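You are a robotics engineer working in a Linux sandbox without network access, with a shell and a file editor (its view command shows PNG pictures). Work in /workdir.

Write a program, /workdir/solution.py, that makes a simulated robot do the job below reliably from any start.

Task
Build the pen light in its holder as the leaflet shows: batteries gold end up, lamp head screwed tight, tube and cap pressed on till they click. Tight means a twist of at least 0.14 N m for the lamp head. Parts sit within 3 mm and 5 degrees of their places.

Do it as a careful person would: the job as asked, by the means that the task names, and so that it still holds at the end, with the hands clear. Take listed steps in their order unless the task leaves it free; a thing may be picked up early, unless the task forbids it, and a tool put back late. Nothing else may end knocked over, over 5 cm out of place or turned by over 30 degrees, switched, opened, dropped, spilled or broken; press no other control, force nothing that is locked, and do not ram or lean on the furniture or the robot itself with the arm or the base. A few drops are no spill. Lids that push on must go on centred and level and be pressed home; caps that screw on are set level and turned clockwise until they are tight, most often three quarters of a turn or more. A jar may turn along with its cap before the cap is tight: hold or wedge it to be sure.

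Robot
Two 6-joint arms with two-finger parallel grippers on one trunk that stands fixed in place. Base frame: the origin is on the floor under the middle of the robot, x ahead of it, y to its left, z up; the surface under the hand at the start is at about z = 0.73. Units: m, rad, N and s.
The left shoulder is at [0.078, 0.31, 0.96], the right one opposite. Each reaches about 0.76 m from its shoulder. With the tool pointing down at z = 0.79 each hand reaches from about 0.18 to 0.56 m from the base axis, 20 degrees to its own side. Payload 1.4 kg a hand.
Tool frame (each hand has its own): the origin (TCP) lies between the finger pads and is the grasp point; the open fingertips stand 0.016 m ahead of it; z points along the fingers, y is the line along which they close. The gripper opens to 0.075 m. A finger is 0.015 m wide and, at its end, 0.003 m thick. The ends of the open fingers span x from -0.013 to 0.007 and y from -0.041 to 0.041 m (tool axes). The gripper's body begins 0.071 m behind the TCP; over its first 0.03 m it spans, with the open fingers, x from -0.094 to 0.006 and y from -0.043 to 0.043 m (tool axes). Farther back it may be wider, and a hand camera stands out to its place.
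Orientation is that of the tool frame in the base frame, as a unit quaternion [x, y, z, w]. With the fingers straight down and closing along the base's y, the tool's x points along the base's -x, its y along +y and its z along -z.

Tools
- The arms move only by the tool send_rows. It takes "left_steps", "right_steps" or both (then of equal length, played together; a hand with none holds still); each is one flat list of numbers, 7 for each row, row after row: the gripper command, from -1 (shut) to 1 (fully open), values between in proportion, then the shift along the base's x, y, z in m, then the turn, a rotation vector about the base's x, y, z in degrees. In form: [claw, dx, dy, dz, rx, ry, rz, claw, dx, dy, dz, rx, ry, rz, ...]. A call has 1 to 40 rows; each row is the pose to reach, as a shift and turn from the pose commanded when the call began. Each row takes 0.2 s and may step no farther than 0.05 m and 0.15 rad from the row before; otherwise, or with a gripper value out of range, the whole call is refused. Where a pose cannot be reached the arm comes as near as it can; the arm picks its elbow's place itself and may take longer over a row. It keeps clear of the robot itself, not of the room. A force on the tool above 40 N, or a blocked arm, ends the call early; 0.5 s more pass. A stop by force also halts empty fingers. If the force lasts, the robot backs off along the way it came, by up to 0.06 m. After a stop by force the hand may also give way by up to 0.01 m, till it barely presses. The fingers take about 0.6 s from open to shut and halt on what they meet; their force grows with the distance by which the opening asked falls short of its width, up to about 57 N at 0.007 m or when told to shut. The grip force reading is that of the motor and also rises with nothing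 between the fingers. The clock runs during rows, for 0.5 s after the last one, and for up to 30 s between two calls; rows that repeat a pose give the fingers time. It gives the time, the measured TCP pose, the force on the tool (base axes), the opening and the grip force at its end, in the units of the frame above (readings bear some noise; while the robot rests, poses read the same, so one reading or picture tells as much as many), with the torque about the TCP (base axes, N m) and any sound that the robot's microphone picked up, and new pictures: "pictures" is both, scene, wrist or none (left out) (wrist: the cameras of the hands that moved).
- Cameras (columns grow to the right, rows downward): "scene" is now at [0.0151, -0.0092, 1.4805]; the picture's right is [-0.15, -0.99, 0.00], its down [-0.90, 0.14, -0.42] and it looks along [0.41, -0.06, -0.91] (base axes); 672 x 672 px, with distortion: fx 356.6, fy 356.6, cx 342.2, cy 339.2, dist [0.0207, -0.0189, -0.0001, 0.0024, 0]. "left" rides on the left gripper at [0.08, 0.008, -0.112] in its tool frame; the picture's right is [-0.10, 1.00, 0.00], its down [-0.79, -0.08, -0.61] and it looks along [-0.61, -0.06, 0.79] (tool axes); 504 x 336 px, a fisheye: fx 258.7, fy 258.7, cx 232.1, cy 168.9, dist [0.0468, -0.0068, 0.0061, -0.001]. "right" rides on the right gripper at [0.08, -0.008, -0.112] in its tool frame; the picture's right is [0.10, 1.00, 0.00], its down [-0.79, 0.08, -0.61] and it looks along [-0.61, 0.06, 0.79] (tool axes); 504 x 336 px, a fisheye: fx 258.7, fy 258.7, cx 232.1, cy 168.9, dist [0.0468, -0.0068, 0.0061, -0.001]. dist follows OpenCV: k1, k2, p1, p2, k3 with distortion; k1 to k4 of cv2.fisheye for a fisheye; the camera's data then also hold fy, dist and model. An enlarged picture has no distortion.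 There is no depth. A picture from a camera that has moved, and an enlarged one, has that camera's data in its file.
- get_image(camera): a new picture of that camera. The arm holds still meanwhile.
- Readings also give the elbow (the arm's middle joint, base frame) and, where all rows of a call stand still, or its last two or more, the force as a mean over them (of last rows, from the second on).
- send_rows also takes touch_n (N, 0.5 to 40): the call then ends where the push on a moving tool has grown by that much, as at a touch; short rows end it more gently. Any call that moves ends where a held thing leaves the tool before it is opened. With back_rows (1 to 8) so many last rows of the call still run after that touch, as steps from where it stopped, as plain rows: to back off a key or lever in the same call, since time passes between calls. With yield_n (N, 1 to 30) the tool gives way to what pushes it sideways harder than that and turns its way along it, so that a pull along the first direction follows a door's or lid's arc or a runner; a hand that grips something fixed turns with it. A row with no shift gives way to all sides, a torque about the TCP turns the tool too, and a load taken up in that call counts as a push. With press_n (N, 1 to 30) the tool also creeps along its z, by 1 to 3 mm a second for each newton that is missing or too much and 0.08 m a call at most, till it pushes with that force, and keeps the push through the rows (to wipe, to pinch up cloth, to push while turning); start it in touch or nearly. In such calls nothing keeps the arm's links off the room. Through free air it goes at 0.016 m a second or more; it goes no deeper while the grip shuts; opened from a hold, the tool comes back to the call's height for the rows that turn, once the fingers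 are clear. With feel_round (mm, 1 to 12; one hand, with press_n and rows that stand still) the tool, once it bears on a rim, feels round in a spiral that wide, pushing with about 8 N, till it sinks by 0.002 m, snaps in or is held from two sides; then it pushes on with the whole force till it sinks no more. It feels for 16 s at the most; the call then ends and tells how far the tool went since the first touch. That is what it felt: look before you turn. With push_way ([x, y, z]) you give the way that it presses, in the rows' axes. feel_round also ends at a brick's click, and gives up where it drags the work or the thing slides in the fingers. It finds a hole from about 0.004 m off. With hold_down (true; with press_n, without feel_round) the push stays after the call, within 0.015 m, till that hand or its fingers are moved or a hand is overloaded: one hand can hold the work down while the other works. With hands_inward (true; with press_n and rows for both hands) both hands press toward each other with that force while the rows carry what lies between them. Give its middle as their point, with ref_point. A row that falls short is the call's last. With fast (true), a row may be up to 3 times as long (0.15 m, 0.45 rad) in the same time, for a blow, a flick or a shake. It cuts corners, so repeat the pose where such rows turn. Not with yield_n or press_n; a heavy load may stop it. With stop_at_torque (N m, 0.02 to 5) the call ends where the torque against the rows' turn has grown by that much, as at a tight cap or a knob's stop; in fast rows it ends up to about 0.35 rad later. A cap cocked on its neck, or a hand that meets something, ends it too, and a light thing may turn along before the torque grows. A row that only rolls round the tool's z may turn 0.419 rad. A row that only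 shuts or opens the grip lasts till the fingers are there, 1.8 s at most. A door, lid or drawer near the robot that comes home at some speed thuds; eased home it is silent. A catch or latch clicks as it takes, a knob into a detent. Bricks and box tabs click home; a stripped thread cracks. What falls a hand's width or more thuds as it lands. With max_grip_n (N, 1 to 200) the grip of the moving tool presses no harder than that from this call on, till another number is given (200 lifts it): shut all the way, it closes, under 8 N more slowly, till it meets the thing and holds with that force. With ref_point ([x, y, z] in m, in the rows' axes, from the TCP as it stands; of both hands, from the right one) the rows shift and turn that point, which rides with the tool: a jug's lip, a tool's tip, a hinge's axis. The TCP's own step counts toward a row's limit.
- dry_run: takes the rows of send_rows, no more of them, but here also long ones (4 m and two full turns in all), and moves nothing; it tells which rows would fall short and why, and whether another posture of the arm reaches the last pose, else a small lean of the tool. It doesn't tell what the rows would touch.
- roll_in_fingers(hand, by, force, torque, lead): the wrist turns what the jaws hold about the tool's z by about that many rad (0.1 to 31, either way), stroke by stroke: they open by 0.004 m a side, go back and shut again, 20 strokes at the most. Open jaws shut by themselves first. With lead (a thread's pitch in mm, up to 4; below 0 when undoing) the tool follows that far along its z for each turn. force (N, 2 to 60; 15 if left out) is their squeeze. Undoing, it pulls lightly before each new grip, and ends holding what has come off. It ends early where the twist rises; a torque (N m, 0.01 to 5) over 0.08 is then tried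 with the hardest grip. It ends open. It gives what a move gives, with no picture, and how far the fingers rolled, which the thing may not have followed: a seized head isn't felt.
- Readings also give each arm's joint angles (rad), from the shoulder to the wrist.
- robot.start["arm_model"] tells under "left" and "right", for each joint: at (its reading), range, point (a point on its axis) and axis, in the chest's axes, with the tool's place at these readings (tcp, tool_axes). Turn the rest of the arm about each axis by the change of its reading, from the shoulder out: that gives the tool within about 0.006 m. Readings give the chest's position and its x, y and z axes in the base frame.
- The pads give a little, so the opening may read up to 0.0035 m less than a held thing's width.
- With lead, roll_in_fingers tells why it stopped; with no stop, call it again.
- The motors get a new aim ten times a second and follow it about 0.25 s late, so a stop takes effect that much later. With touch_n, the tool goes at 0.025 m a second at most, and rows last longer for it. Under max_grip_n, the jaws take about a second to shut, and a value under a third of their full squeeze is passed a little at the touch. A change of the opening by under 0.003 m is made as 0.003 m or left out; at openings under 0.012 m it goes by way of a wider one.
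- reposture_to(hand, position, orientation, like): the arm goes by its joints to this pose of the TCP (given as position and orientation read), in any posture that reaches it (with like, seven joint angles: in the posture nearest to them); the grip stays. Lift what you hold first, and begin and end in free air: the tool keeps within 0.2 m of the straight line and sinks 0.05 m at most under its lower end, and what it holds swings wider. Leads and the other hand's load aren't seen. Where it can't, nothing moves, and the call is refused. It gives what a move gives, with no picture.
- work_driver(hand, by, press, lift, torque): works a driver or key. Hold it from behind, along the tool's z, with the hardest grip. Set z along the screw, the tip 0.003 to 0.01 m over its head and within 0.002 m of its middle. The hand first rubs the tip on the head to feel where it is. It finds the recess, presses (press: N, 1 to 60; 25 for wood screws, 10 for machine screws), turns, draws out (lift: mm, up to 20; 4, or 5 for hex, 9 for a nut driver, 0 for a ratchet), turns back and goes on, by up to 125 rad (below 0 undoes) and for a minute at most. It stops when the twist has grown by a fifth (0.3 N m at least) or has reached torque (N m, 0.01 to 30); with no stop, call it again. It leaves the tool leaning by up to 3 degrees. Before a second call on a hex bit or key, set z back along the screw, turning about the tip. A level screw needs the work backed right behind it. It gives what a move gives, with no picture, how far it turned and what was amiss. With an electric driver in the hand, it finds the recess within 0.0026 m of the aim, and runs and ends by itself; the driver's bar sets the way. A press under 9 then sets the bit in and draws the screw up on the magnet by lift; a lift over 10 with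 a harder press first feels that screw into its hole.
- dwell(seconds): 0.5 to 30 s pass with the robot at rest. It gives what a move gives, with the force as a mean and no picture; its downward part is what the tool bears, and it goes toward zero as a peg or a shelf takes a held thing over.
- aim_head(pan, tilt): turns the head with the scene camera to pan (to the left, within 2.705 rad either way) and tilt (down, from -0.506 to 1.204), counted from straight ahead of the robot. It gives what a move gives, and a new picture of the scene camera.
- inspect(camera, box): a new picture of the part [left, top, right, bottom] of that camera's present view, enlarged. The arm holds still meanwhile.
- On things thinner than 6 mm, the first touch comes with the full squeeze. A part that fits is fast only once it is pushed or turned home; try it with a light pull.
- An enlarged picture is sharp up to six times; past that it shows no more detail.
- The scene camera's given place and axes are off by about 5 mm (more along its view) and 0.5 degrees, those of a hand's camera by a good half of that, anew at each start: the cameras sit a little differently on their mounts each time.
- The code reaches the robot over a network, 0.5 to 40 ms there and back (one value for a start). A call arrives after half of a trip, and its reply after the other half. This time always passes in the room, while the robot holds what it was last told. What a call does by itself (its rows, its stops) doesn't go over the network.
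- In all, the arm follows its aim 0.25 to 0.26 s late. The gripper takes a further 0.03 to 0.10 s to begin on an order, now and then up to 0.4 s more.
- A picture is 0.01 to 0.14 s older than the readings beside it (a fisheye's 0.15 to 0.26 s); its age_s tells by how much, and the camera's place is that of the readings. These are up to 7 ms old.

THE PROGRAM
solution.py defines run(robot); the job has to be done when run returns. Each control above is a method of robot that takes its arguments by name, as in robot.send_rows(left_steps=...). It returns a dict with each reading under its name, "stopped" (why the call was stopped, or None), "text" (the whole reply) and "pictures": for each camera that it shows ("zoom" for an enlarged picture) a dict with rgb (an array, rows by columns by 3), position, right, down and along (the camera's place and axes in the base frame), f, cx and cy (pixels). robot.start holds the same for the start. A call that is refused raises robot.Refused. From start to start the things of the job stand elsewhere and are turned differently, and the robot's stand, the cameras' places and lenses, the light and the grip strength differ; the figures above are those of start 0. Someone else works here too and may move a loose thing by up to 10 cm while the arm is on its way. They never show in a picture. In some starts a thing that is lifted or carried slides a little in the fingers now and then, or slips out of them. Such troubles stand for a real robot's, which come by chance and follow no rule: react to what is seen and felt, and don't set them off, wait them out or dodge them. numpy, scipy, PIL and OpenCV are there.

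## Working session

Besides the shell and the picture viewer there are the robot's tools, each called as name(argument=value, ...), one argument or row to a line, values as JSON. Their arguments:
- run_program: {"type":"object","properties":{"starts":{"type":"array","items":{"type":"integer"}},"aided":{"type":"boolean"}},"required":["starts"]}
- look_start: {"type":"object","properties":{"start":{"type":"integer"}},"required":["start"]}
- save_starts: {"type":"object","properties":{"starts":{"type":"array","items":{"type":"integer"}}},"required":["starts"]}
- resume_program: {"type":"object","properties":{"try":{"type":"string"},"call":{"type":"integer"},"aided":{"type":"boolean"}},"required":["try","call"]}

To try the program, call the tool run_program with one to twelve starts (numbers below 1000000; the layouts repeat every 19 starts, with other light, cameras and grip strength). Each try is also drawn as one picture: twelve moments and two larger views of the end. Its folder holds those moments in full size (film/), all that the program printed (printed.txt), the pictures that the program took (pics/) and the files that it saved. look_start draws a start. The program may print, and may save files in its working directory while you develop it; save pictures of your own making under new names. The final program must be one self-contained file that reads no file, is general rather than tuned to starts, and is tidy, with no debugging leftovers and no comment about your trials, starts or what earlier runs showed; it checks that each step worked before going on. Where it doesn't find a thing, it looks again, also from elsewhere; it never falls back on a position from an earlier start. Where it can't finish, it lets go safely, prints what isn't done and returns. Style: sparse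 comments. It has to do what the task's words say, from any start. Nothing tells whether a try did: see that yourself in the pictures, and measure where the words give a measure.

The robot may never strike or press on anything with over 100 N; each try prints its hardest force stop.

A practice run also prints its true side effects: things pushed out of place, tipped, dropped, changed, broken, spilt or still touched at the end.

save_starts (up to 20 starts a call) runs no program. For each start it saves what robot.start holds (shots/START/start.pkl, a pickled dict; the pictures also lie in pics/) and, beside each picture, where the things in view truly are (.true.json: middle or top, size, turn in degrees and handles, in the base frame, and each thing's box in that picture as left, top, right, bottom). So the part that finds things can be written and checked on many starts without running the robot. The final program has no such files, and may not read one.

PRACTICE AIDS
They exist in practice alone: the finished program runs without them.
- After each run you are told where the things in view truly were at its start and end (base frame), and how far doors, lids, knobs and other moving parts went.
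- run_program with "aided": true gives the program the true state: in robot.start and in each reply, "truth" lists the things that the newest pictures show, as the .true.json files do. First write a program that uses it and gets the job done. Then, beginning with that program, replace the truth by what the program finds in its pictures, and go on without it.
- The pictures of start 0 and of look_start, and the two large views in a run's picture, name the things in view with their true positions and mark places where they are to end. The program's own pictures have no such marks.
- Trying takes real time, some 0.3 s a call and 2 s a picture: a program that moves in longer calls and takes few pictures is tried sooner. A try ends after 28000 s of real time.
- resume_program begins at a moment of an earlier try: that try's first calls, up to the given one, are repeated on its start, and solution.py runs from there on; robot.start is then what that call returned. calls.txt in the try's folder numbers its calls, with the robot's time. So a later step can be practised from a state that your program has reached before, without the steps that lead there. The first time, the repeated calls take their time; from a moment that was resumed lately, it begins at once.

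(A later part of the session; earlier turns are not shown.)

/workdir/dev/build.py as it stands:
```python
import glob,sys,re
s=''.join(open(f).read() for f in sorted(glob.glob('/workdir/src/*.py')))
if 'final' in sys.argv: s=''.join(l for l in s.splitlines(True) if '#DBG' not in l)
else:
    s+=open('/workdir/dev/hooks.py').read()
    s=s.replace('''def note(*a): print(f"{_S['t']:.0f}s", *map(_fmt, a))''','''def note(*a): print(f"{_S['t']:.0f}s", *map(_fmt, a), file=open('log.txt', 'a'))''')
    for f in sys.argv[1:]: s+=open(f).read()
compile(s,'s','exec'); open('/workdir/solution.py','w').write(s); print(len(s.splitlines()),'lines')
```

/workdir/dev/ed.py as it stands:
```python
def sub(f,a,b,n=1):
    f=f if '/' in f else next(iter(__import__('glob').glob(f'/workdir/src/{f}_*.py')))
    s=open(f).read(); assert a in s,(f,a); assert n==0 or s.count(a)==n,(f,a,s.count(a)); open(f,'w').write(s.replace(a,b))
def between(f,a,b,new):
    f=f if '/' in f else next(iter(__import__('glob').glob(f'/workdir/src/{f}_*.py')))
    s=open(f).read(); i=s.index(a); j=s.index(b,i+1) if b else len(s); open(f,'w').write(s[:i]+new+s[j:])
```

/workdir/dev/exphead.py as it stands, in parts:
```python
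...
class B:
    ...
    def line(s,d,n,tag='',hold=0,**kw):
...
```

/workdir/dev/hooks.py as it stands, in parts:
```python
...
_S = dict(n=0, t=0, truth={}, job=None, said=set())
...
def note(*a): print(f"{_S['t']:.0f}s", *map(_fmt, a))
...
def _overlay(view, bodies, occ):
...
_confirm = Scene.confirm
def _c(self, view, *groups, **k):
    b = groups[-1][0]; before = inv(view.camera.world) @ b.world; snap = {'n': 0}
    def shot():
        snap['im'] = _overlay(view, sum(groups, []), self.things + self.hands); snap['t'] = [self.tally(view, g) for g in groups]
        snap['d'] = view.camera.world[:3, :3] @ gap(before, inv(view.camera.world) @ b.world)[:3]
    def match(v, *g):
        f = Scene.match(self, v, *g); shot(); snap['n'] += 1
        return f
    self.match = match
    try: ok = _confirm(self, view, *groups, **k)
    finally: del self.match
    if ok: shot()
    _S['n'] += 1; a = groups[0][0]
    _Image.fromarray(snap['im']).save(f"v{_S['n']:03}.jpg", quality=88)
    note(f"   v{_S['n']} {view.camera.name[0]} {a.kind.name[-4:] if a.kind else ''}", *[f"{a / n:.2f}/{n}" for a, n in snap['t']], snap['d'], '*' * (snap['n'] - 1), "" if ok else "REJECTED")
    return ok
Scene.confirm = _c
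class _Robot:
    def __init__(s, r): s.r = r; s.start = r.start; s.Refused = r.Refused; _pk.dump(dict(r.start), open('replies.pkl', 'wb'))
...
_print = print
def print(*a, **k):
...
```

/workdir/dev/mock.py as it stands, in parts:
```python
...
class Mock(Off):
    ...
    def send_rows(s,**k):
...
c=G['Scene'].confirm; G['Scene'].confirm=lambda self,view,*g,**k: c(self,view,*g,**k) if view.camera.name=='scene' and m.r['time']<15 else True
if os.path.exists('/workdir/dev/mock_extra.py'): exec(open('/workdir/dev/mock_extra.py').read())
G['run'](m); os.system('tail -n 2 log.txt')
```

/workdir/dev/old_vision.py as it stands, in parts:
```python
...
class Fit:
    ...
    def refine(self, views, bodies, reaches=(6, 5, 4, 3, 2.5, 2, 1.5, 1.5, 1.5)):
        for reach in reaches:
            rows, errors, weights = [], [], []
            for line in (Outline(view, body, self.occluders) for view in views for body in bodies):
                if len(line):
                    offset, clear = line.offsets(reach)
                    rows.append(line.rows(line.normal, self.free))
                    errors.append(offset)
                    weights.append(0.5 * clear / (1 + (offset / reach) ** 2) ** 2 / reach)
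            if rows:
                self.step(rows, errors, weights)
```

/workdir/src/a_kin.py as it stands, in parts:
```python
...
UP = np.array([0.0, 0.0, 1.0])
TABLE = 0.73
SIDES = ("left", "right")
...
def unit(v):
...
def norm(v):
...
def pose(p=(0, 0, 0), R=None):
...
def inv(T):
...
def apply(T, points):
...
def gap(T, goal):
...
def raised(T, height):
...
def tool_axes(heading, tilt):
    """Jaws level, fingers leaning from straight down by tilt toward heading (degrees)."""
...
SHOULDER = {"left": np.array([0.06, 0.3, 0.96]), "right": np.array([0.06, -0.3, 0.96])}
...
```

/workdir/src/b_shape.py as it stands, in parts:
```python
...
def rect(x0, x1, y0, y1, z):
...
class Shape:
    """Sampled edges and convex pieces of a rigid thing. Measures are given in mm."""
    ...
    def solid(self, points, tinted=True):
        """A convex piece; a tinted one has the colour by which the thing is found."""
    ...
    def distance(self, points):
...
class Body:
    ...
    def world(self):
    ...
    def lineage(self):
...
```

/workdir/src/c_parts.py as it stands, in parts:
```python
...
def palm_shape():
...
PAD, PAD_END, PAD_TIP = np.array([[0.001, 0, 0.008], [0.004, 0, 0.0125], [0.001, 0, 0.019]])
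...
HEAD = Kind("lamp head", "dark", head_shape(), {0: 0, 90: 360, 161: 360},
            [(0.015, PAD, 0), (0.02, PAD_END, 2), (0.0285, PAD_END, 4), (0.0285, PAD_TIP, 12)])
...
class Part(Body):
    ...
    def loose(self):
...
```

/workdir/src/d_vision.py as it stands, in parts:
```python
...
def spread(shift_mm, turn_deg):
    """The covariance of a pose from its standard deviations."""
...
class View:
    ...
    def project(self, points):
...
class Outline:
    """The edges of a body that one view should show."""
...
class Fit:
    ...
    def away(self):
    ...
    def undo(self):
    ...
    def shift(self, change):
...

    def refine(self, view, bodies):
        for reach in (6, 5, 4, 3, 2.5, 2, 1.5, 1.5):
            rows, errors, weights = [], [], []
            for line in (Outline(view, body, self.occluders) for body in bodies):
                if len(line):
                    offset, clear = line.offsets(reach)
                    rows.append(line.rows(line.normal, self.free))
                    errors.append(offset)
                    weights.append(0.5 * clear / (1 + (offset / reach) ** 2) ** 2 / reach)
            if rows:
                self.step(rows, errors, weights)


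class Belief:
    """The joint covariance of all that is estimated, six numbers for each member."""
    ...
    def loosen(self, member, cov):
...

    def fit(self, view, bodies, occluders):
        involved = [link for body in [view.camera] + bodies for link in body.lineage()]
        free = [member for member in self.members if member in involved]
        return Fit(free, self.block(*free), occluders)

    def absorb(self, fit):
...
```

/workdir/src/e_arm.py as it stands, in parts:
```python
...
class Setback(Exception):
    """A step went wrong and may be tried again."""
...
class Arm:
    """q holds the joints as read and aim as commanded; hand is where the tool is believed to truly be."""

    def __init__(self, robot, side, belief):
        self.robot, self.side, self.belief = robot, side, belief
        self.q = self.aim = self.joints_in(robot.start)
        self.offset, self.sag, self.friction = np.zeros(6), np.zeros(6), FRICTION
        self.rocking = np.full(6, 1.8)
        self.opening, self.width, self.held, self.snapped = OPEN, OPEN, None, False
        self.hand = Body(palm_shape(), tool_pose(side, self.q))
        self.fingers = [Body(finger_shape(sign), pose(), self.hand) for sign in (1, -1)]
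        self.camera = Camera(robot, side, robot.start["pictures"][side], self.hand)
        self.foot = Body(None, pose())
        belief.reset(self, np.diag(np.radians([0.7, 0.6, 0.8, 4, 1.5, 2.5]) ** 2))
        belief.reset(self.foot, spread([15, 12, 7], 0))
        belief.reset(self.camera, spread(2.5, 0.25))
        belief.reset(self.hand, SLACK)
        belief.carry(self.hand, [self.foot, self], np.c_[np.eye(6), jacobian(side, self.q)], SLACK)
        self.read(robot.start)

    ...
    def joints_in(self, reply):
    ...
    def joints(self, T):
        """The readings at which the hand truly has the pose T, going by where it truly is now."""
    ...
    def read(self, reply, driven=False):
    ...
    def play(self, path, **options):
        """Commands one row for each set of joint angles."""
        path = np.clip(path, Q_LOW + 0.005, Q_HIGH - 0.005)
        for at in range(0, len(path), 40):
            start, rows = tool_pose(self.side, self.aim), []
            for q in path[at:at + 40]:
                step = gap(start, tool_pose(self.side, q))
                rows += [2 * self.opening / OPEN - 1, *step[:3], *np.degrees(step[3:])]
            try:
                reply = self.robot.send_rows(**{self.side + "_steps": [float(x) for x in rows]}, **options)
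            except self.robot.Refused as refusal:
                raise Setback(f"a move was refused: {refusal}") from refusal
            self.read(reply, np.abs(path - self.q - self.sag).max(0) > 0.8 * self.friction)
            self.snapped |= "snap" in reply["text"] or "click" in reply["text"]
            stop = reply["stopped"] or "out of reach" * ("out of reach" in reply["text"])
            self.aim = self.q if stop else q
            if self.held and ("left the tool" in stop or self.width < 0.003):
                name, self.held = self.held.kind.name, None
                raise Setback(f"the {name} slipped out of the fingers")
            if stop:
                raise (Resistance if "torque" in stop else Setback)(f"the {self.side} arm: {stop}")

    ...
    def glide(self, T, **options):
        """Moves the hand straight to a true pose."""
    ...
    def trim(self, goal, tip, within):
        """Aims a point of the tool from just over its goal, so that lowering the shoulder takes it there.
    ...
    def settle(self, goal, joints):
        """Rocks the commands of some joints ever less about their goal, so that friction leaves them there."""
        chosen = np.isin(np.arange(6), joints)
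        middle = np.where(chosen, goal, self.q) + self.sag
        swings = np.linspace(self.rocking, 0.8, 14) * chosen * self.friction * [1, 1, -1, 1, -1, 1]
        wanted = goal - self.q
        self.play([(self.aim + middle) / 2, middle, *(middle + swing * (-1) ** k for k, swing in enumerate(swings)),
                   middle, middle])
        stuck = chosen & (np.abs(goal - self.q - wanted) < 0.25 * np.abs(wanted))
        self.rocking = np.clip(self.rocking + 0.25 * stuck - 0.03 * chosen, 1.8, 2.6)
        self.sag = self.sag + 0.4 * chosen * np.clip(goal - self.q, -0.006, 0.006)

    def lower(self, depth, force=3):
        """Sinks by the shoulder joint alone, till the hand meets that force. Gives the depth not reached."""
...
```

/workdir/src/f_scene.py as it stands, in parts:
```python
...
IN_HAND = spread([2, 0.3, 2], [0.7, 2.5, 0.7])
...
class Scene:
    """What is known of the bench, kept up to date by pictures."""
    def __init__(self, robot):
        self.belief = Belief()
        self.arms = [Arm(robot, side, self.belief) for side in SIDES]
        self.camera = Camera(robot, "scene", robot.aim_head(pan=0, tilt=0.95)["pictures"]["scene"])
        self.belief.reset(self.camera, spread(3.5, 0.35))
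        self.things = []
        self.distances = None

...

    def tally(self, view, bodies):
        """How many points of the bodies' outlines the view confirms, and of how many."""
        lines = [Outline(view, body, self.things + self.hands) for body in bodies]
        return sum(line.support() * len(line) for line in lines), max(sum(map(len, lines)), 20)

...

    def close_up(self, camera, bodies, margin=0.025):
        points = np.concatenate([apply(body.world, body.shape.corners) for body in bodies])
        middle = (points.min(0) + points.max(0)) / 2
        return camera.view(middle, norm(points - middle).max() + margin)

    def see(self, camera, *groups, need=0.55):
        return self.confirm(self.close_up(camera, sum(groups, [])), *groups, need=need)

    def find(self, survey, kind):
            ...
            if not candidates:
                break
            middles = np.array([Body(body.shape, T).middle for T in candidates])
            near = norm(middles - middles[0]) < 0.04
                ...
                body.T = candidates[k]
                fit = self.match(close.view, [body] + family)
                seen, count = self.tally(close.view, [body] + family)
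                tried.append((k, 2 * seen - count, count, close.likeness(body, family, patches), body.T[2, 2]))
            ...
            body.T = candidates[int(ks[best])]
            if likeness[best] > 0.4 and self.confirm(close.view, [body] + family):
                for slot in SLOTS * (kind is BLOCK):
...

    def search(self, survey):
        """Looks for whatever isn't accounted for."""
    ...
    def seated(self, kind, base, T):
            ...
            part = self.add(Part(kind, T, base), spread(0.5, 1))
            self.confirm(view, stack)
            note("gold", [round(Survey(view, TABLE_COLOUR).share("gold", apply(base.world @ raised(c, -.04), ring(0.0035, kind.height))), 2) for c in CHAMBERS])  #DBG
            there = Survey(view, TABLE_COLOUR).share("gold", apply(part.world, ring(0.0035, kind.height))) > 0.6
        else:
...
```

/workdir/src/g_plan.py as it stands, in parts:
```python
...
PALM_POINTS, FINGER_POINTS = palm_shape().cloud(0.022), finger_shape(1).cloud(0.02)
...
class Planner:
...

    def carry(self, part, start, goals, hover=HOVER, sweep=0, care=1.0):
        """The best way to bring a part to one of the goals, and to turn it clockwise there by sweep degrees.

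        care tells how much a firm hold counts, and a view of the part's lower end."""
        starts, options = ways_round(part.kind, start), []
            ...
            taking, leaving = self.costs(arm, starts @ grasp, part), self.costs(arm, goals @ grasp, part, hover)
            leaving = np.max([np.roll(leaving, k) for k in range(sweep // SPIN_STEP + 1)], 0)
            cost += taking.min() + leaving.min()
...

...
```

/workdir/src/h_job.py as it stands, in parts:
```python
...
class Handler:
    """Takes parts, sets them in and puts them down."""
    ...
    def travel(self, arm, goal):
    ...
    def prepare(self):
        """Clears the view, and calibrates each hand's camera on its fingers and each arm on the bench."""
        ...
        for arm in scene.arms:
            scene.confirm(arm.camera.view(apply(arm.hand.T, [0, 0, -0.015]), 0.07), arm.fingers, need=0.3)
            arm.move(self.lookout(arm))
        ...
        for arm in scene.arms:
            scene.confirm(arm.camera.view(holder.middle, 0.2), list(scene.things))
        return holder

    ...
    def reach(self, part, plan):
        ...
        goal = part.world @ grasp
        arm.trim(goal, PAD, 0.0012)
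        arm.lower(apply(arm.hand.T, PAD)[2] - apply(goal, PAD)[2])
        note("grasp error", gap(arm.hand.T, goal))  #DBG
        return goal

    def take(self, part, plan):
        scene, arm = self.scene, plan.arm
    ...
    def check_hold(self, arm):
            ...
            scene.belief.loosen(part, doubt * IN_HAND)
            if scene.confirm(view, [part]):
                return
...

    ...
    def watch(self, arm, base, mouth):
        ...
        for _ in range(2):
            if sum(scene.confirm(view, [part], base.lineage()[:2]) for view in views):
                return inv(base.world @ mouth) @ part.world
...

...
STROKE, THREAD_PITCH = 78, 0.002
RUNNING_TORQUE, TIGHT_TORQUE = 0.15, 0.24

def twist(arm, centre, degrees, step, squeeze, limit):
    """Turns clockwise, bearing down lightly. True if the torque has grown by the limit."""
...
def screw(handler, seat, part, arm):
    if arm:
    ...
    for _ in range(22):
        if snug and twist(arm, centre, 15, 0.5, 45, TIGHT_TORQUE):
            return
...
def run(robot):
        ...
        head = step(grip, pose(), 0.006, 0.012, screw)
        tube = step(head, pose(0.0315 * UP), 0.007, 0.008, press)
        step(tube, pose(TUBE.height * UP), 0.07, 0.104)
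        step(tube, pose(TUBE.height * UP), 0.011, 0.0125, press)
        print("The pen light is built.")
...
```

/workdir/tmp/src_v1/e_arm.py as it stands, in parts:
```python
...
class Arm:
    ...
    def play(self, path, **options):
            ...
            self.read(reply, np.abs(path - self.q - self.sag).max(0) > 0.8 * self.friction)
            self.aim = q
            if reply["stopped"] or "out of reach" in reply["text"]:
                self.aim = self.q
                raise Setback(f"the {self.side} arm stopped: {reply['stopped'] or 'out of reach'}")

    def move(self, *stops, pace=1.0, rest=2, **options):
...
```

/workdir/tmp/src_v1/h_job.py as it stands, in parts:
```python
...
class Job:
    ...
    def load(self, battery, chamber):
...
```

```bash
cd /workdir && cat > tmp/e.py <<'E'
exec(open('dev/ed.py').read())
# joint fit over several views
sub('d','''    def refine(self, view, bodies):''','''    def refine(self, views, bodies):''')
sub('d','''            for line in (Outline(view, body, self.occluders) for body in bodies):
                if len(line):
                    offset''','''            for line in (Outline(view, body, self.occluders) for view in views for body in bodies):
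                if len(line):
                    offset''')
sub('d','''    def fit(self, view, bodies, occluders):
        involved = [link for body in [view.camera] + bodies for link in body.lineage()]''','''    def fit(self, bodies, occluders):
        involved = [link for body in bodies for link in body.lineage()]''')
between('f','    def tally(self','    def close_up','''    def tally(self, views, bodies):
        """How many points of the bodies' outlines the views confirm, and of how many."""
        lines = [Outline(view, body, self.things + self.hands) for view in views for body in bodies]
        return sum(line.support() * len(line) for line in lines), max(sum(map(len, lines)), 20)

    def match(self, views, *groups):
        bodies = sum(groups, [])
        fit = self.belief.fit(bodies + [view.camera for view in views], self.things + self.hands)
        for view in views:
            for group in groups:
                fit.search(view, group)
        fit.refine(views, bodies)
        return fit

    def confirm(self, views, *groups, need=0.55):
        """Learns from the views if they show each group of bodies about where it is expected."""
        belief = self.belief
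        links = [link for body in sum(groups, [view.camera for view in views]) for link in body.lineage()]
        shaky = [(arm.hand, spread(0.3, 0.07)) for arm in self.arms if arm.hand in links]
        shaky += [(arm.held, IN_HAND / 50) for arm in self.arms if arm.held in links]
        settled, best = belief.cov, None
        for doubt in (1, 200):
            belief.cov = settled.copy()
            for body, cov in shaky:
                belief.loosen(body, doubt * cov)
            fit = self.match(views, *groups)
            support = min(np.divide(*self.tally(views, group)) for group in groups)
            if support >= need:
                best, need = (fit, fit.away(), belief.cov), support + 0.06
            fit.undo()
            if support > 0.85 or not shaky:
                break
        belief.cov = settled
        if best:
            fit, change, belief.cov = best
            fit.shift(change)
            belief.absorb(fit)
        return best is not None

''')
sub('f','self.confirm(self.close_up(camera, sum(groups, [])), *groups','self.confirm([self.close_up(camera, sum(groups, []))], *groups')
sub('f','self.match(close.view,','self.match([close.view],'); sub('f','self.tally(close.view,','self.tally([close.view],'); sub('f','self.confirm(close.view,','self.confirm([close.view],')
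sub('f','self.confirm(view, stack)','self.confirm([view], stack)')
sub('f','kind.height))) > 0.6','kind.height))) > 0.4')
sub('h','scene.confirm(arm.camera.view(apply(arm.hand.T, [0, 0, -0.015]), 0.07), arm','scene.confirm([arm.camera.view(apply(arm.hand.T, [0, 0, -0.015]), 0.07)], arm')
sub('h','scene.confirm(arm.camera.view(holder.middle, 0.2), list','scene.confirm([arm.camera.view(holder.middle, 0.2)], list')
sub('h','scene.confirm(view, [part]):','scene.confirm([view], [part]):')
sub('h','''            if sum(scene.confirm(view, [part], base.lineage()[:2]) for view in views):''','''            if any(scene.confirm(some, [part], base.lineage()[:2]) for some in (views, views[:1], views[1:])):''')
sub('h','0.007, 0.008, press','0.007, 0.0075, press'); sub('h','0.011, 0.0125, press','0.011, 0.012, press')
# a stop resets the commands of both arms
sub('e','''    def __init__(self, robot, side, belief):
        self.robot, self.side, self.belief = robot, side, belief''','''    def __init__(self, robot, side, belief, arms):
        self.robot, self.side, self.belief, self.arms = robot, side, belief, arms''')
sub('e','''            self.aim = self.q if stop else q
''','''            self.aim = q
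            if stop:  # both arms now hold where they are
                for arm in self.arms:
                    arm.aim = arm.joints_in(reply)
''')
sub('f','''        self.belief = Belief()
        self.arms = [Arm(robot, side, self.belief) for side in SIDES]
''','''        self.belief, self.arms = Belief(), []
        self.arms += [Arm(robot, side, self.belief, self.arms) for side in SIDES]
''')
sub('e','''        stuck = chosen & (np.abs(goal - self.q - wanted) < 0.25 * np.abs(wanted))
''','''        short = chosen * (goal - self.q)
        stuck = chosen & (np.abs(short - wanted) < 0.25 * np.abs(wanted))
''')
sub('e','''self.sag + 0.4 * chosen * np.clip(goal - self.q, -0.006, 0.006)''','''self.sag + 0.5 * np.clip(short, -0.02, 0.02)''')
f='/workdir/dev/hooks.py'
between(f,'def _c(self','Scene.confirm = _c','''def _c(self, views, *groups, **k):
    view = views[0]; b = groups[-1][0]; before = inv(view.camera.world) @ b.world; snap = {'n': 0}
    def shot():
        snap['im'] = np.hstack([cv2.resize(np.ascontiguousarray(_overlay(v, sum(groups, []), self.things + self.hands)), (view.size, view.size)) for v in views]); snap['t'] = [self.tally([v], g) for v in views for g in groups]
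        snap['d'] = view.camera.world[:3, :3] @ gap(before, inv(view.camera.world) @ b.world)[:3]
    def match(v, *g):
        f = Scene.match(self, v, *g); shot(); snap['n'] += 1
        return f
    self.match = match
    try: ok = _confirm(self, views, *groups, **k)
    finally: del self.match
    if ok: shot()
    _S['n'] += 1; a = groups[0][0]
    _Image.fromarray(snap['im']).save(f"v{_S['n']:03}.jpg", quality=88)
    note(f"   v{_S['n']} {''.join(v.camera.name[0] for v in views)} {a.kind.name[-4:] if a.kind else ''}", *[f"{a / n:.2f}/{n}" for a, n in snap['t']], snap['d'], '*' * (snap['n'] - 1), "" if ok else "REJECTED")
    return ok
''')
sub('/workdir/dev/mock.py','view.camera.name','view[0].camera.name'); sub('/workdir/dev/mock_extra.py','view.camera.name','view[0].camera.name')
E
python3 tmp/e.py && python3 dev/build.py && python3 dev/mock.py 1; grep -rh "out of reach" runs/*/log.txt runs/*/printed.txt | grep -v Looking | cut -c1-400 | head -3; cat dev/m; for n in 14 33 52; do python3 - <<E
import json,glob
for f in glob.glob('shots/$n/pics/*scene.true.json'):
    j=json.load(open(f)); print([ (x['name'],x['centre']) for x in (j if isinstance(j,list) else j['things']) if x['name'] in('lamp head','blue liner')])
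E
done
```

```text
1647 lines
424s PRINT The pen light is built.
424s cpu 17
Looking again: the lamp head slipped out of the fingers.
Looking again: the right arm: blocked.
The pen light is built.
    raise Setback(f"the {self.side} arm stopped: {reply['stopped'] or 'out of reach'}")
    raise Setback(f"the {self.side} arm stopped: {reply['stopped'] or 'out of reach'}")
#!/bin/bash
# m START n n n ... : montage of overlays of the newest run of that start
d=$(ls -d /workdir/runs/*_start$1 | tail -1); shift; f=""
for n in "$@"; do case $n in *:*) f="$f $(ls -d /workdir/runs/*_start${n%:*} | tail -1)/v$(printf %03d ${n#*:}).jpg";; *) f="$f $d/v$(printf %03d $n).jpg";; esac; done
c=$#; [ $c -gt 4 ] && c=$(( ($#+1)/2 )); [ $c -gt 4 ] && c=4
python3 /workdir/dev/mont.py /workdir/tmp/a.png $c ${W:-420} $f
[('lamp head', [0.741, -0.051, 0.748]), ('blue liner', [0.49, -0.28, 0.79])]
[('lamp head', [0.741, -0.051, 0.748]), ('blue liner', [0.49, -0.28, 0.79])]
[('lamp head', [0.741, -0.051, 0.748]), ('blue liner', [0.49, -0.28, 0.79])]
```

```bash
cd /workdir && cat > dev/exp10.py <<'E'

def run(robot):
    robot=_Robot(robot); H=Handler(Scene(robot)); S=H.scene; I=lambda v:' '.join(f'{x*1e3:5.1f}' for x in v)
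    H.prepare(); a=S.arms[1]; head=S.loose(HEAD); _print('head',I(head.middle),'foot',I(a.foot.T[:3,3]),'off',I(a.offset))
    d=head.middle-SHOULDER['right']; hd=np.degrees(np.arctan2(d[1],d[0])); u=unit(d*[1,1,0])
    for th in (58,64,70):
        T=pose((head.middle-0.06*u)*[1,1,0]+0.82*UP,tool_axes(hd,th))
        H.travel(a,a.joints(T)); S.see(a.camera,[head]); S.see(S.camera,a.fingers,need=.3)
        a.glide(raised(T,-0.025)); S.see(a.camera,[head])
        for k in range(14):
            left=a.lower(0.004,force=3)
            if left>0.002: break
        S.see(a.camera,[head]); R=a.hand.T
        _print(th,k,'tcp',I(R[:3,3]-TABLE*UP),'tilt',round(np.degrees(np.arccos(-R[2,2])),1),'model low',I([apply(R,PALM_POINTS)[:,2].min()-TABLE]),a.reply['right_ft_force'])
        v=S.arms[0].camera.view(apply(R,[0.03,0,-0.08]),0.13); im=np.clip(v.rgb,0,255).astype(np.uint8).copy()
        for p in a.hand.shape.pieces: cv2.polylines(im,[cv2.convexHull(v.project(apply(R,p)).astype(np.int32))],True,(0,255,0))
        _Image.fromarray(im[::-1,::-1] if v.camera.world[2,1]>0 else im).save(f'v9{th}.jpg')
        a.glide(T)
    r=robot.send_rows(right_steps=sum([[1,0.03*k,0.01*k,0.01*k,0,0,0] for k in range(1,6)],[])); _print(r['stopped'],[l for l in r['text'].split('\n') if not l.startswith(('left','right','chest','head'))])
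E
python3 dev/build.py dev/exp10.py; ls shots/14/pics
```

```text
1666 lines
000_left.json
000_left.png
000_left.true.json
000_right.json
000_right.png
000_right.true.json
000_scene.json
000_scene.png
000_scene.true.json
```

run_program(
  starts=[14],
)

```text
start 14: the program ran to its end; ended at 210 s after 133 calls; force stops 0; side effects: none; picture: runs/027_start14/film.png
truly, at the start (base frame, m): slim battery middle [0.489, 0.155, 0.757], turned -100.0 degrees; slim battery middle [0.482, 0.115, 0.757], turned -100.0 degrees; slim battery middle [0.475, 0.076, 0.757], turned -100.0 degrees; pink liner middle [0.624, -0.179, 0.78], turned -58.0 degrees; lamp head middle [0.741, -0.051, 0.748], turned 103.0 degrees; clear tube middle [0.359, -0.234, 0.747], turned 91.0 degrees; end cap middle [0.525, -0.177, 0.739], turned -89.0 degrees; battery block middle [0.482, 0.115, 0.739], turned -100.0 degrees; blue liner middle [0.49, -0.28, 0.79], turned -90.0 degrees; small parcel middle [0.575, -0.53, 0.76], turned 7.0 degrees; pen light grip middle [0.535, -0.05, 0.777], turned -90.0 degrees; peg block middle [0.535, -0.28, 0.744], turned -90.0 degrees
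truly, at the end (base frame, m): slim battery middle [0.489, 0.155, 0.757], turned -100.0 degrees; slim battery middle [0.482, 0.115, 0.757], turned -100.0 degrees; slim battery middle [0.475, 0.076, 0.757], turned -100.0 degrees; pink liner middle [0.624, -0.179, 0.78], turned -58.0 degrees; lamp head middle [0.741, -0.051, 0.748], turned 103.0 degrees; clear tube middle [0.359, -0.234, 0.747], turned 91.0 degrees; end cap middle [0.525, -0.177, 0.739], turned -89.0 degrees; leaflet middle [0.903, 0.039, 0.863], turned -89.0 degrees; pen light grip middle [0.535, -0.05, 0.777], turned -90.0 degrees; small parcel middle [0.555, 0.42, 0.76], turned -6.0 degrees; battery block middle [0.482, 0.115, 0.739], turned -100.0 degrees; peg block middle [0.535, -0.28, 0.744], turned -90.0 degrees; blue liner middle [0.49, -0.28, 0.79], turned -90.0 degrees; small parcel middle [0.765, 0.39, 0.76], turned -82.0 degrees
head 735.2 -50.6 747.7 foot  -8.5   3.7   0.8 off   0.4  -1.7  -0.7  -1.7 -24.4  -1.2
58 10 tcp 664.6 -75.1  16.1 tilt 53.8 model low  -6.4 [-6.1, -2.5, 5.6]
64 10 tcp 668.6 -75.0  29.4 tilt 60.9 model low -11.0 [-2.7, -0.2, 5.9]
70 5 tcp 675.3 -72.6  50.9 tilt 68.7 model low  -8.3 [-3.7, -1.4, 6.7]
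None ['time: 210.4']
```

```bash
cd /workdir && W=500 dev/m 14 958 964 970; grep -v TEXT runs/027_start14/log.txt | tail -14 | cut -c1-80
```

```text
11s    v9 l iner 0.94/1069 [2.3 -2.7 0.8]  
11s    v10 r iner 0.84/1195 [15.6 2.9 9.4] * 
24s    v11 r head 0.71/116 [3.2 -2.3 0.1] * 
24s    v12 s  0.00/20 [-0.3 2.3 -0.4] * REJECTED
26s    v13 r head 0.75/114 [0.8 0.0 1.3] * 
91s    v14 r head 0.78/126 [-0.3 -0.1 -1.4] * 
97s    v15 r head 0.79/115 [1.8 0.8 4.1] * 
97s    v16 s  0.45/20 [-0.1 2.1 -0.2] * 
99s    v17 r head 0.82/114 [-0.8 0.1 -4.1] * 
162s    v18 r head 0.86/124 [-0.8 2.5 0.5]  
168s    v19 r head 0.82/114 [2.1 -1.4 3.6] * 
168s    v20 s  0.71/21 [0.2 0.5 -0.0] * 
170s    v21 r head 0.85/119 [-0.4 0.9 -2.0] * 
206s    v22 r head 0.87/126 [-0.6 -0.3 -2.4]  
```

View /workdir/tmp/a.png

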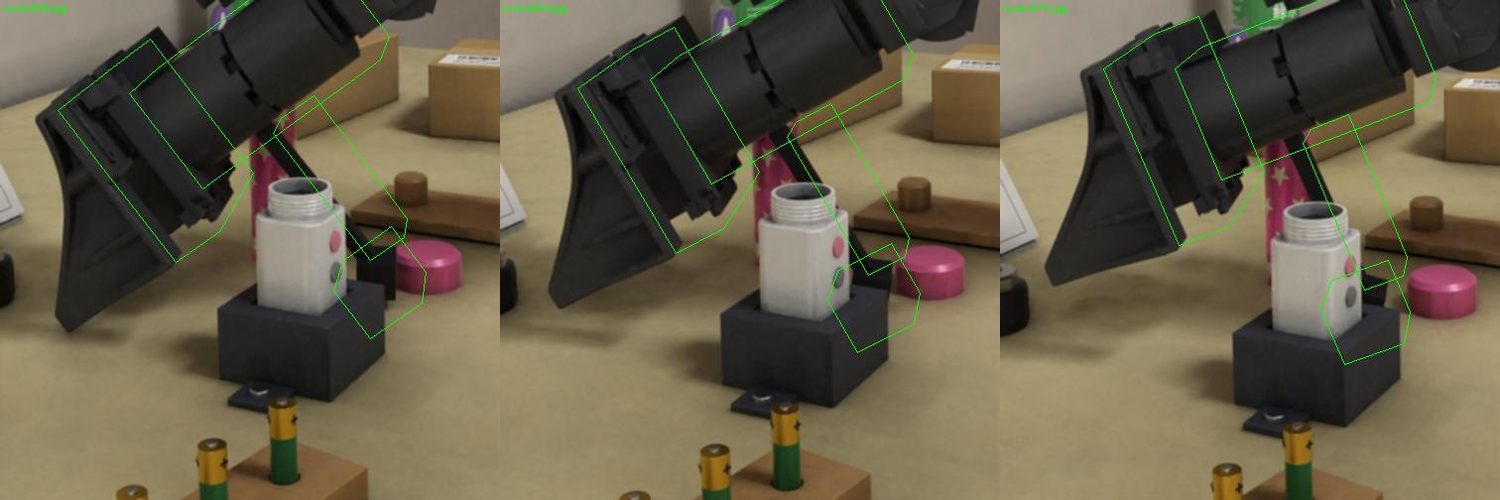

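```bash
cd /workdir && python3 - <<'E'
import pickle
f=open('runs/027_start14/replies.pkl','rb'); pickle.load(f)
try:
    while 1: n,k,r=pickle.load(f)
except EOFError: pass
print([l for l in r['text'].split('\n') if not l.startswith(('left','chest'))])
E
cat > tmp/e.py <<'E'
exec(open('dev/ed.py').read())
between('c','def palm_shape','class Kind','''def palm_shape():
    camera = [(x, y, z) for x, z in [(92, -102), (68, -118), (74, -138), (100, -117)] for y in (-20, 20)]
    shape = Shape().solid(camera)
    for *sides, low, high in [(-90, 7, -50, 50, -85, -57), (-75, -13, -31, 31, -200, -85),
                              (-13, 72, -15, 15, -140, -120)]:
        shape.solid([rect(*sides, low), rect(*sides, high)])
    return shape


''')
E
python3 tmp/e.py; python3 dev/build.py; python3 dev/plan_test.py 14 15 3
```

```text
['time: 210.4', 'right_position: [0.7692, -0.0462, 0.8814]', 'right_orientation: [-0.153, 0.785, 0.115, 0.589]', 'right_ft_force: [-1.6, -0.4, 1.1]', 'right_ft_torque: [0.02, -0.08, 0.04]', 'right_width: 0.075', 'right_grasp_force: 0.1', 'right_joint angles: [0.333, 1.477, 0.0, 0.311, 0.066, 1.52, -0.014]', 'right_elbow: [0.3269, -0.207, 0.9849]', 'right hand out of reach, approached as far as the arm can: row 3 (row 3: the arm is stretched; short by 0.016 m and 0.0 rad)', "right joints allow a turn about the tool's z of: [2.094, -1.92]", 'head pan, tilt: [0.0, 0.949]']
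1648 lines
14 r  8.7 t  60 h 33 => r  5.9 t  60 h 33 up0 | r  0.0 t  80 h 50 | r  1.0 t  44 h 90 | l  0.2 t  48 h 13 26.9
15 l  0.0 t  48 h 15 | l  0.0 t  92 h 50 | r  2.5 t  64 h 90 | r  3.3 t  52 h 13 0.6
 3 l  0.0 t  36 h 15 | l 14.6 t -52 h 60 => l  1.2 t -60 h100 up-0 | l  1.8 t  56 h 90 | l  0.2 t  48 h 13 72.8
```

```bash
cd /workdir && grep -rhoE "stopped (in|after|before).*" runs/*/log.txt runs/*/printed.txt | sed -E 's/[0-9]+(\.[0-9]+)?/N/g; s/left hand|right hand/H/' | cut -c1-170 | sort | uniq -c | sort -rn | head; cat > tmp/e.py <<'E'
exec(open('dev/ed.py').read())
sub('e','''            if stop:  # both''','''            if reply["stopped"]:  # both''')
sub('h','''        arm.trim(goal, PAD, 0.0012)
        arm.lower(''','''        arm.trim(goal, PAD, 0.0012)
        arm.lower(''')
sub('h','''        note("grasp error", gap(arm.hand.T, goal))  #DBG
''','''        note("grasp error", gap(arm.hand.T, goal))  #DBG
        if norm(apply(arm.hand.T, PAD) - apply(goal, PAD)) > 0.006:
            raise Setback(f"the fingers don't get round the {part.kind.name}")
''')
E
python3 tmp/e.py; python3 dev/build.py; python3 dev/mock.py 1
```

```text
      6 stopped in row N (H): the held thing left the tool; the commanded pose is now the measured one
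      1 stopped in row N (H): the torque grew by the amount asked; the commanded pose is now the measured one
1650 lines
426s PRINT The pen light is built.
426s cpu 16
Looking again: the lamp head slipped out of the fingers.
Looking again: the right arm: blocked.
The pen light is built.
```

run_program(
  starts=[14],
)

```text
start 14: the program ran to its end; ended at 1069 s after 470 calls; force stops 0; side effects: none; picture: runs/028_start14/film.png
truly, at the start (base frame, m): slim battery middle [0.489, 0.155, 0.757], turned -100.0 degrees; slim battery middle [0.482, 0.115, 0.757], turned -100.0 degrees; slim battery middle [0.475, 0.076, 0.757], turned -100.0 degrees; pink liner middle [0.624, -0.179, 0.78], turned -58.0 degrees; lamp head middle [0.741, -0.051, 0.748], turned 103.0 degrees; clear tube middle [0.359, -0.234, 0.747], turned 91.0 degrees; end cap middle [0.525, -0.177, 0.739], turned -89.0 degrees; battery block middle [0.482, 0.115, 0.739], turned -100.0 degrees; blue liner middle [0.49, -0.28, 0.79], turned -90.0 degrees; small parcel middle [0.575, -0.53, 0.76], turned 7.0 degrees; pen light grip middle [0.535, -0.05, 0.777], turned -90.0 degrees; peg block middle [0.535, -0.28, 0.744], turned -90.0 degrees
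truly, at the end (base frame, m): slim battery middle [0.531, -0.057, 0.803], turned -117.0 degrees; slim battery middle [0.531, -0.043, 0.803], turned -151.0 degrees; slim battery middle [0.543, -0.049, 0.803], turned -86.0 degrees; pink liner middle [0.535, -0.051, 0.89], turned -45.0 degrees; lamp head middle [0.535, -0.05, 0.827], turned 69.0 degrees; clear tube middle [0.535, -0.05, 0.889], turned 130.0 degrees; end cap middle [0.535, -0.05, 0.942], turned -83.0 degrees; blue liner middle [0.49, -0.28, 0.79], turned -90.0 degrees; small parcel middle [0.555, 0.42, 0.76], turned -6.0 degrees; peg block middle [0.535, -0.28, 0.744], turned -90.0 degrees; small parcel middle [0.575, -0.53, 0.76], turned 7.0 degrees; battery block middle [0.48, 0.113, 0.739], turned -99.0 degrees
The pen light is built.
```

```bash
cd /workdir && dev/s
```

```text
028_start14 
  11s bat R 0.0 24: m3 w9.5 m6 d7.7 d25.6 g1/.08/.0 
  88s bat L 0.0 32: m3 w9.2 m5 d7.2 d26.9 g1/.92/.0 
  160s bat R 0.0 56: m1 w9.4 m6 d5.1 d19.2 g.98/.94/1 
  223s head R 15.1 60 R 6.8 60: m2 w36.3 
  308s head R 0.0 76: m3 w37.0 m8 d5.6 tw14:0.02>0.06 tw16:0.29>1.07 ok[0.0 -0.1 -12.1] 
  743s tube R 0.3 -60: m3 w33.0 m7 d2.9 m7 d-0.2 m11 d10.0 F12 ok[-0.1 0.1 23.8] 
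  904s liner R 0.9 44: m4 w27.3 m4 d9.0 d76.9 ok[-0.6 -0.0 7.8] 
  974s cap L 0.2 48: m3 w38.6 !v88l m7 d8.4 F15 ok[0.1 -0.2 100.6] <The pen light is built.> 1068s
```

```bash
cd /workdir && awk '{t=$1+0} t>=760 && t<=890' runs/028_start14/log.txt | cut -c1-100 | sed 's/  */ /g; s/above//; s/ lean//; s/mm//g' | paste -sd'|' | sed -E 's/\|[0-9]+s/ |/g' | sed 's/| v/\n v/g'
```

```text
762s miss [-0.6 0.5]  6.3 0.90 | grasp error [-0.8 0.7 -0.4 0.8 -0.4 -1.7] | width 33.0 
 v59 r tube 0.86/287 [-0.3 -0.5 0.2]  | in hand [0.2 -0.5 -0.8 0.2 -0.3 0.5] 
 v60 rl tube 0.88/277 0.82/177 0.00/20 0.93/135 [-0.7 -0.5 1.0]  | miss [1.9 -2.3]  26.0 1.10 | miss [2.7 -0.1]  7.8 1.40 | miss [1.0 -1.1]  7.6 0.70 | miss [1.8 0.4]  8.4 1.00 
 v61 rl tube 0.87/285 0.77/154 0.05/20 0.99/67 [0.5 -1.3 0.9] *  | miss [0.9 -1.9]  8.4 0.50 | miss [0.2 -0.3]  11.2 1.40 
 v62 rl tube 0.85/285 0.73/156 0.10/20 0.99/69 [-0.1 0.1 0.2] *  | miss [0.2 -0.3]  11.1 1.40 
 v63 rl tube 0.77/285 0.60/130 0.29/94 0.95/43 [-1.2 -1.3 -3.1] *  | depth 2.9 [-0.3 0.0 0.0] [0.9 -1.7] 
 v64 rl tube 0.85/285 0.84/175 0.00/20 0.95/73 [2.0 0.2 2.2] *  | miss [-0.6 0.5]  15.4 1.50 | miss [-0.5 0.5]  14.4 1.50 | miss [-0.5 0.5]  14.4 1.50 | miss [-0.3 0.7]  14.4 1.60 
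 v65 rl tube 0.82/285 0.81/168 0.00/20 0.99/71 [0.1 0.1 0.2] *  | miss [-0.0 0.5]  13.8 1.80 | miss [0.0 0.4]  13.6 1.70 
 v66 rl tube 0.84/285 0.83/168 0.05/20 0.97/71 [-0.1 0.1 0.0] *  | miss [0.1 0.4]  13.6 2.00 
 v67 rl tube 0.81/285 0.65/133 0.32/60 0.88/50 [-0.2 -0.7 -1.6] *  | depth -0.2 [0.1 -0.5 0.0] [1.7 -0.0] 
 v68 rl tube 0.85/285 0.87/175 0.00/20 0.89/83 [-0.1 -0.1 1.0] *  | miss [-1.4 -0.5]  15.9 0.10 | miss [0.3 0.7]  15.0 0.80 | miss [0.0 0.4]  15.1 0.70 | miss [0.1 0.1]  14.5 0.70 
 v69 rl tube 0.85/285 0.83/175 0.00/20 0.97/76 [0.3 -0.2 0.6] *  | miss [0.5 -0.1]  13.9 0.70 | miss [-0.6 -1.2]  14.1 0.50 | miss [0.0 -0.6]  14.0 0.50 | miss [0.0 -0.6]  14.0 0.50 
 v70 rl tube 0.85/285 0.83/175 0.00/20 0.96/76 [0.2 0.3 0.2] *  | miss [0.3 -0.4]  13.8 0.50 | miss [0.3 -0.3]  14.0 0.50 
 v71 rl tube 0.89/285 0.88/175 0.00/20 0.97/76 [-0.1 -0.0 0.1]  | miss [0.2 -0.3]  13.8 0.40 
 v72 rl tube 0.81/254 0.64/129 0.38/107 0.85/46 [-1.1 2.1 5.1] *  | depth 10.0 [-2.2 2.2 0.0] [-0.6 -0.7] | pressed 3 [1.8 -1.5 46.8] [-1.1, -1.9, 2.7] | pressed 6 [1.2 -1.5 44.0] [-0.5, -2.0, 6.5] | pressed 9 [1.2 -1.4 43.6] [-0.4, 0.0, 9.2] | TEXT heard: snap | pressed 12 [1.3 -1.3 40.8] [-2.5, -2.2, 13.1]
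```

```bash
cd /workdir && cat dev/mont.py | head -20; python3 - <<'E'
from PIL import Image
ims=[Image.open(f'/workdir/runs/028_start14/v{n:03}.jpg').resize((760,380)) for n in (62,63,67,72)]
o=Image.new('RGB',(1520,760))
for i,m in enumerate(ims): o.paste(m,(760*(i%2),380*(i//2)))
o.save('/workdir/tmp/a.png')
E
```

```text
import sys
from PIL import Image, ImageDraw
# usage: mont.py out cols width files...
out=sys.argv[1]; cols=int(sys.argv[2]); w=int(sys.argv[3]); fs=sys.argv[4:]
ims=[]
for f in fs:
    box=None
    if '@' in f:
        f,b=f.split('@'); box=[int(x) for x in b.split(',')]
    im=Image.open(f).convert('RGB')
    if box: im=im.crop(box)
    im=im.resize((w,int(im.height*w/im.width)),Image.LANCZOS)
    p=f.split('/')
    ImageDraw.Draw(im).text((2,2),(p[-3] if len(p)>2 else '')+'/'+p[-1],fill=(0,255,0))
    ims.append(im)
rows=(len(ims)+cols-1)//cols
hs=[max(i.height for i in ims[r*cols:(r+1)*cols]) for r in range(rows)]
M=Image.new('RGB',(cols*w,sum(hs)))
for k,im in enumerate(ims): M.paste(im,((k%cols)*w,sum(hs[:k//cols])))
M.save(out)
```

View /workdir/tmp/a.png

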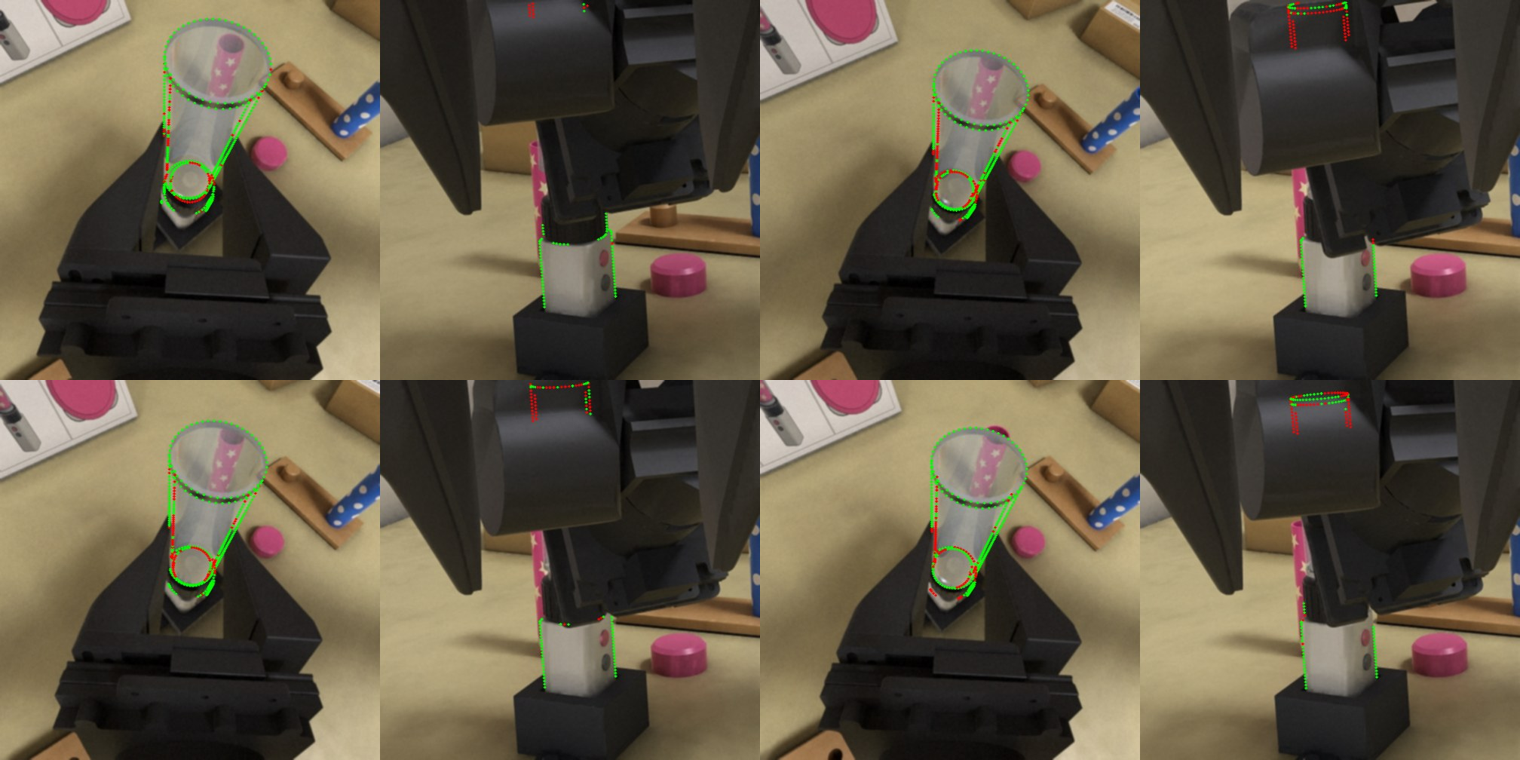

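```bash
cd /workdir && cat > tmp/e.py <<'E'
exec(open('dev/ed.py').read())
sub('g','''    def carry(self, part''','''    def blindness(self, arm, poses, point):
        """A cost for tool poses that hide the point from the other hand's camera."""
        eye = next(other for other in self.scene.arms if other is not arm).camera.world[:3, 3]
        sight = (np.linspace(point, eye, 20) - poses[:, None, :3, 3]) @ poses[:, :3, :3]
        return 100 * np.clip(0.025 - arm.hand.shape.distance(sight).min(1), 0, 0.035)

    def carry(self, part''')
sub('g','''            leaving = np.max([np.roll''','''            leaving += care * self.blindness(arm, goals @ grasp, goals[0, :3, 3])
            leaving = np.max([np.roll''')
sub('g','and a view of the part','and views of the part')
sub('h','''        if snug and twist(arm, centre, 15, 0.5, 45, TIGHT_TORQUE):''','''        if snug and any(twist(arm, centre, degrees, 0.5, 35, TIGHT_TORQUE) for degrees in range(2, 9)):''')
sub('h','RUNNING_TORQUE, TIGHT_TORQUE = 0.15, 0.24','RUNNING_TORQUE, TIGHT_TORQUE = 0.15, 0.3')
sub('/workdir/dev/s',"o.append(f'tw{tw}:{last}>{w[3]}'); m=0","o.append(f'tw{tw}:{last}>{w[3]}' if l20 else w[3]); m=0")
sub('/workdir/dev/s',"            last=w[3]","            last=w[3]; l20=w[2]=='20'; o+=['f'+last]*(tw==3)")
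E
python3 tmp/e.py; python3 dev/build.py; python3 dev/mock.py 1
```

```text
1657 lines
422s PRINT The pen light is built.
422s cpu 16
Looking again: the lamp head slipped out of the fingers.
Looking again: the right arm: blocked.
The pen light is built.
```

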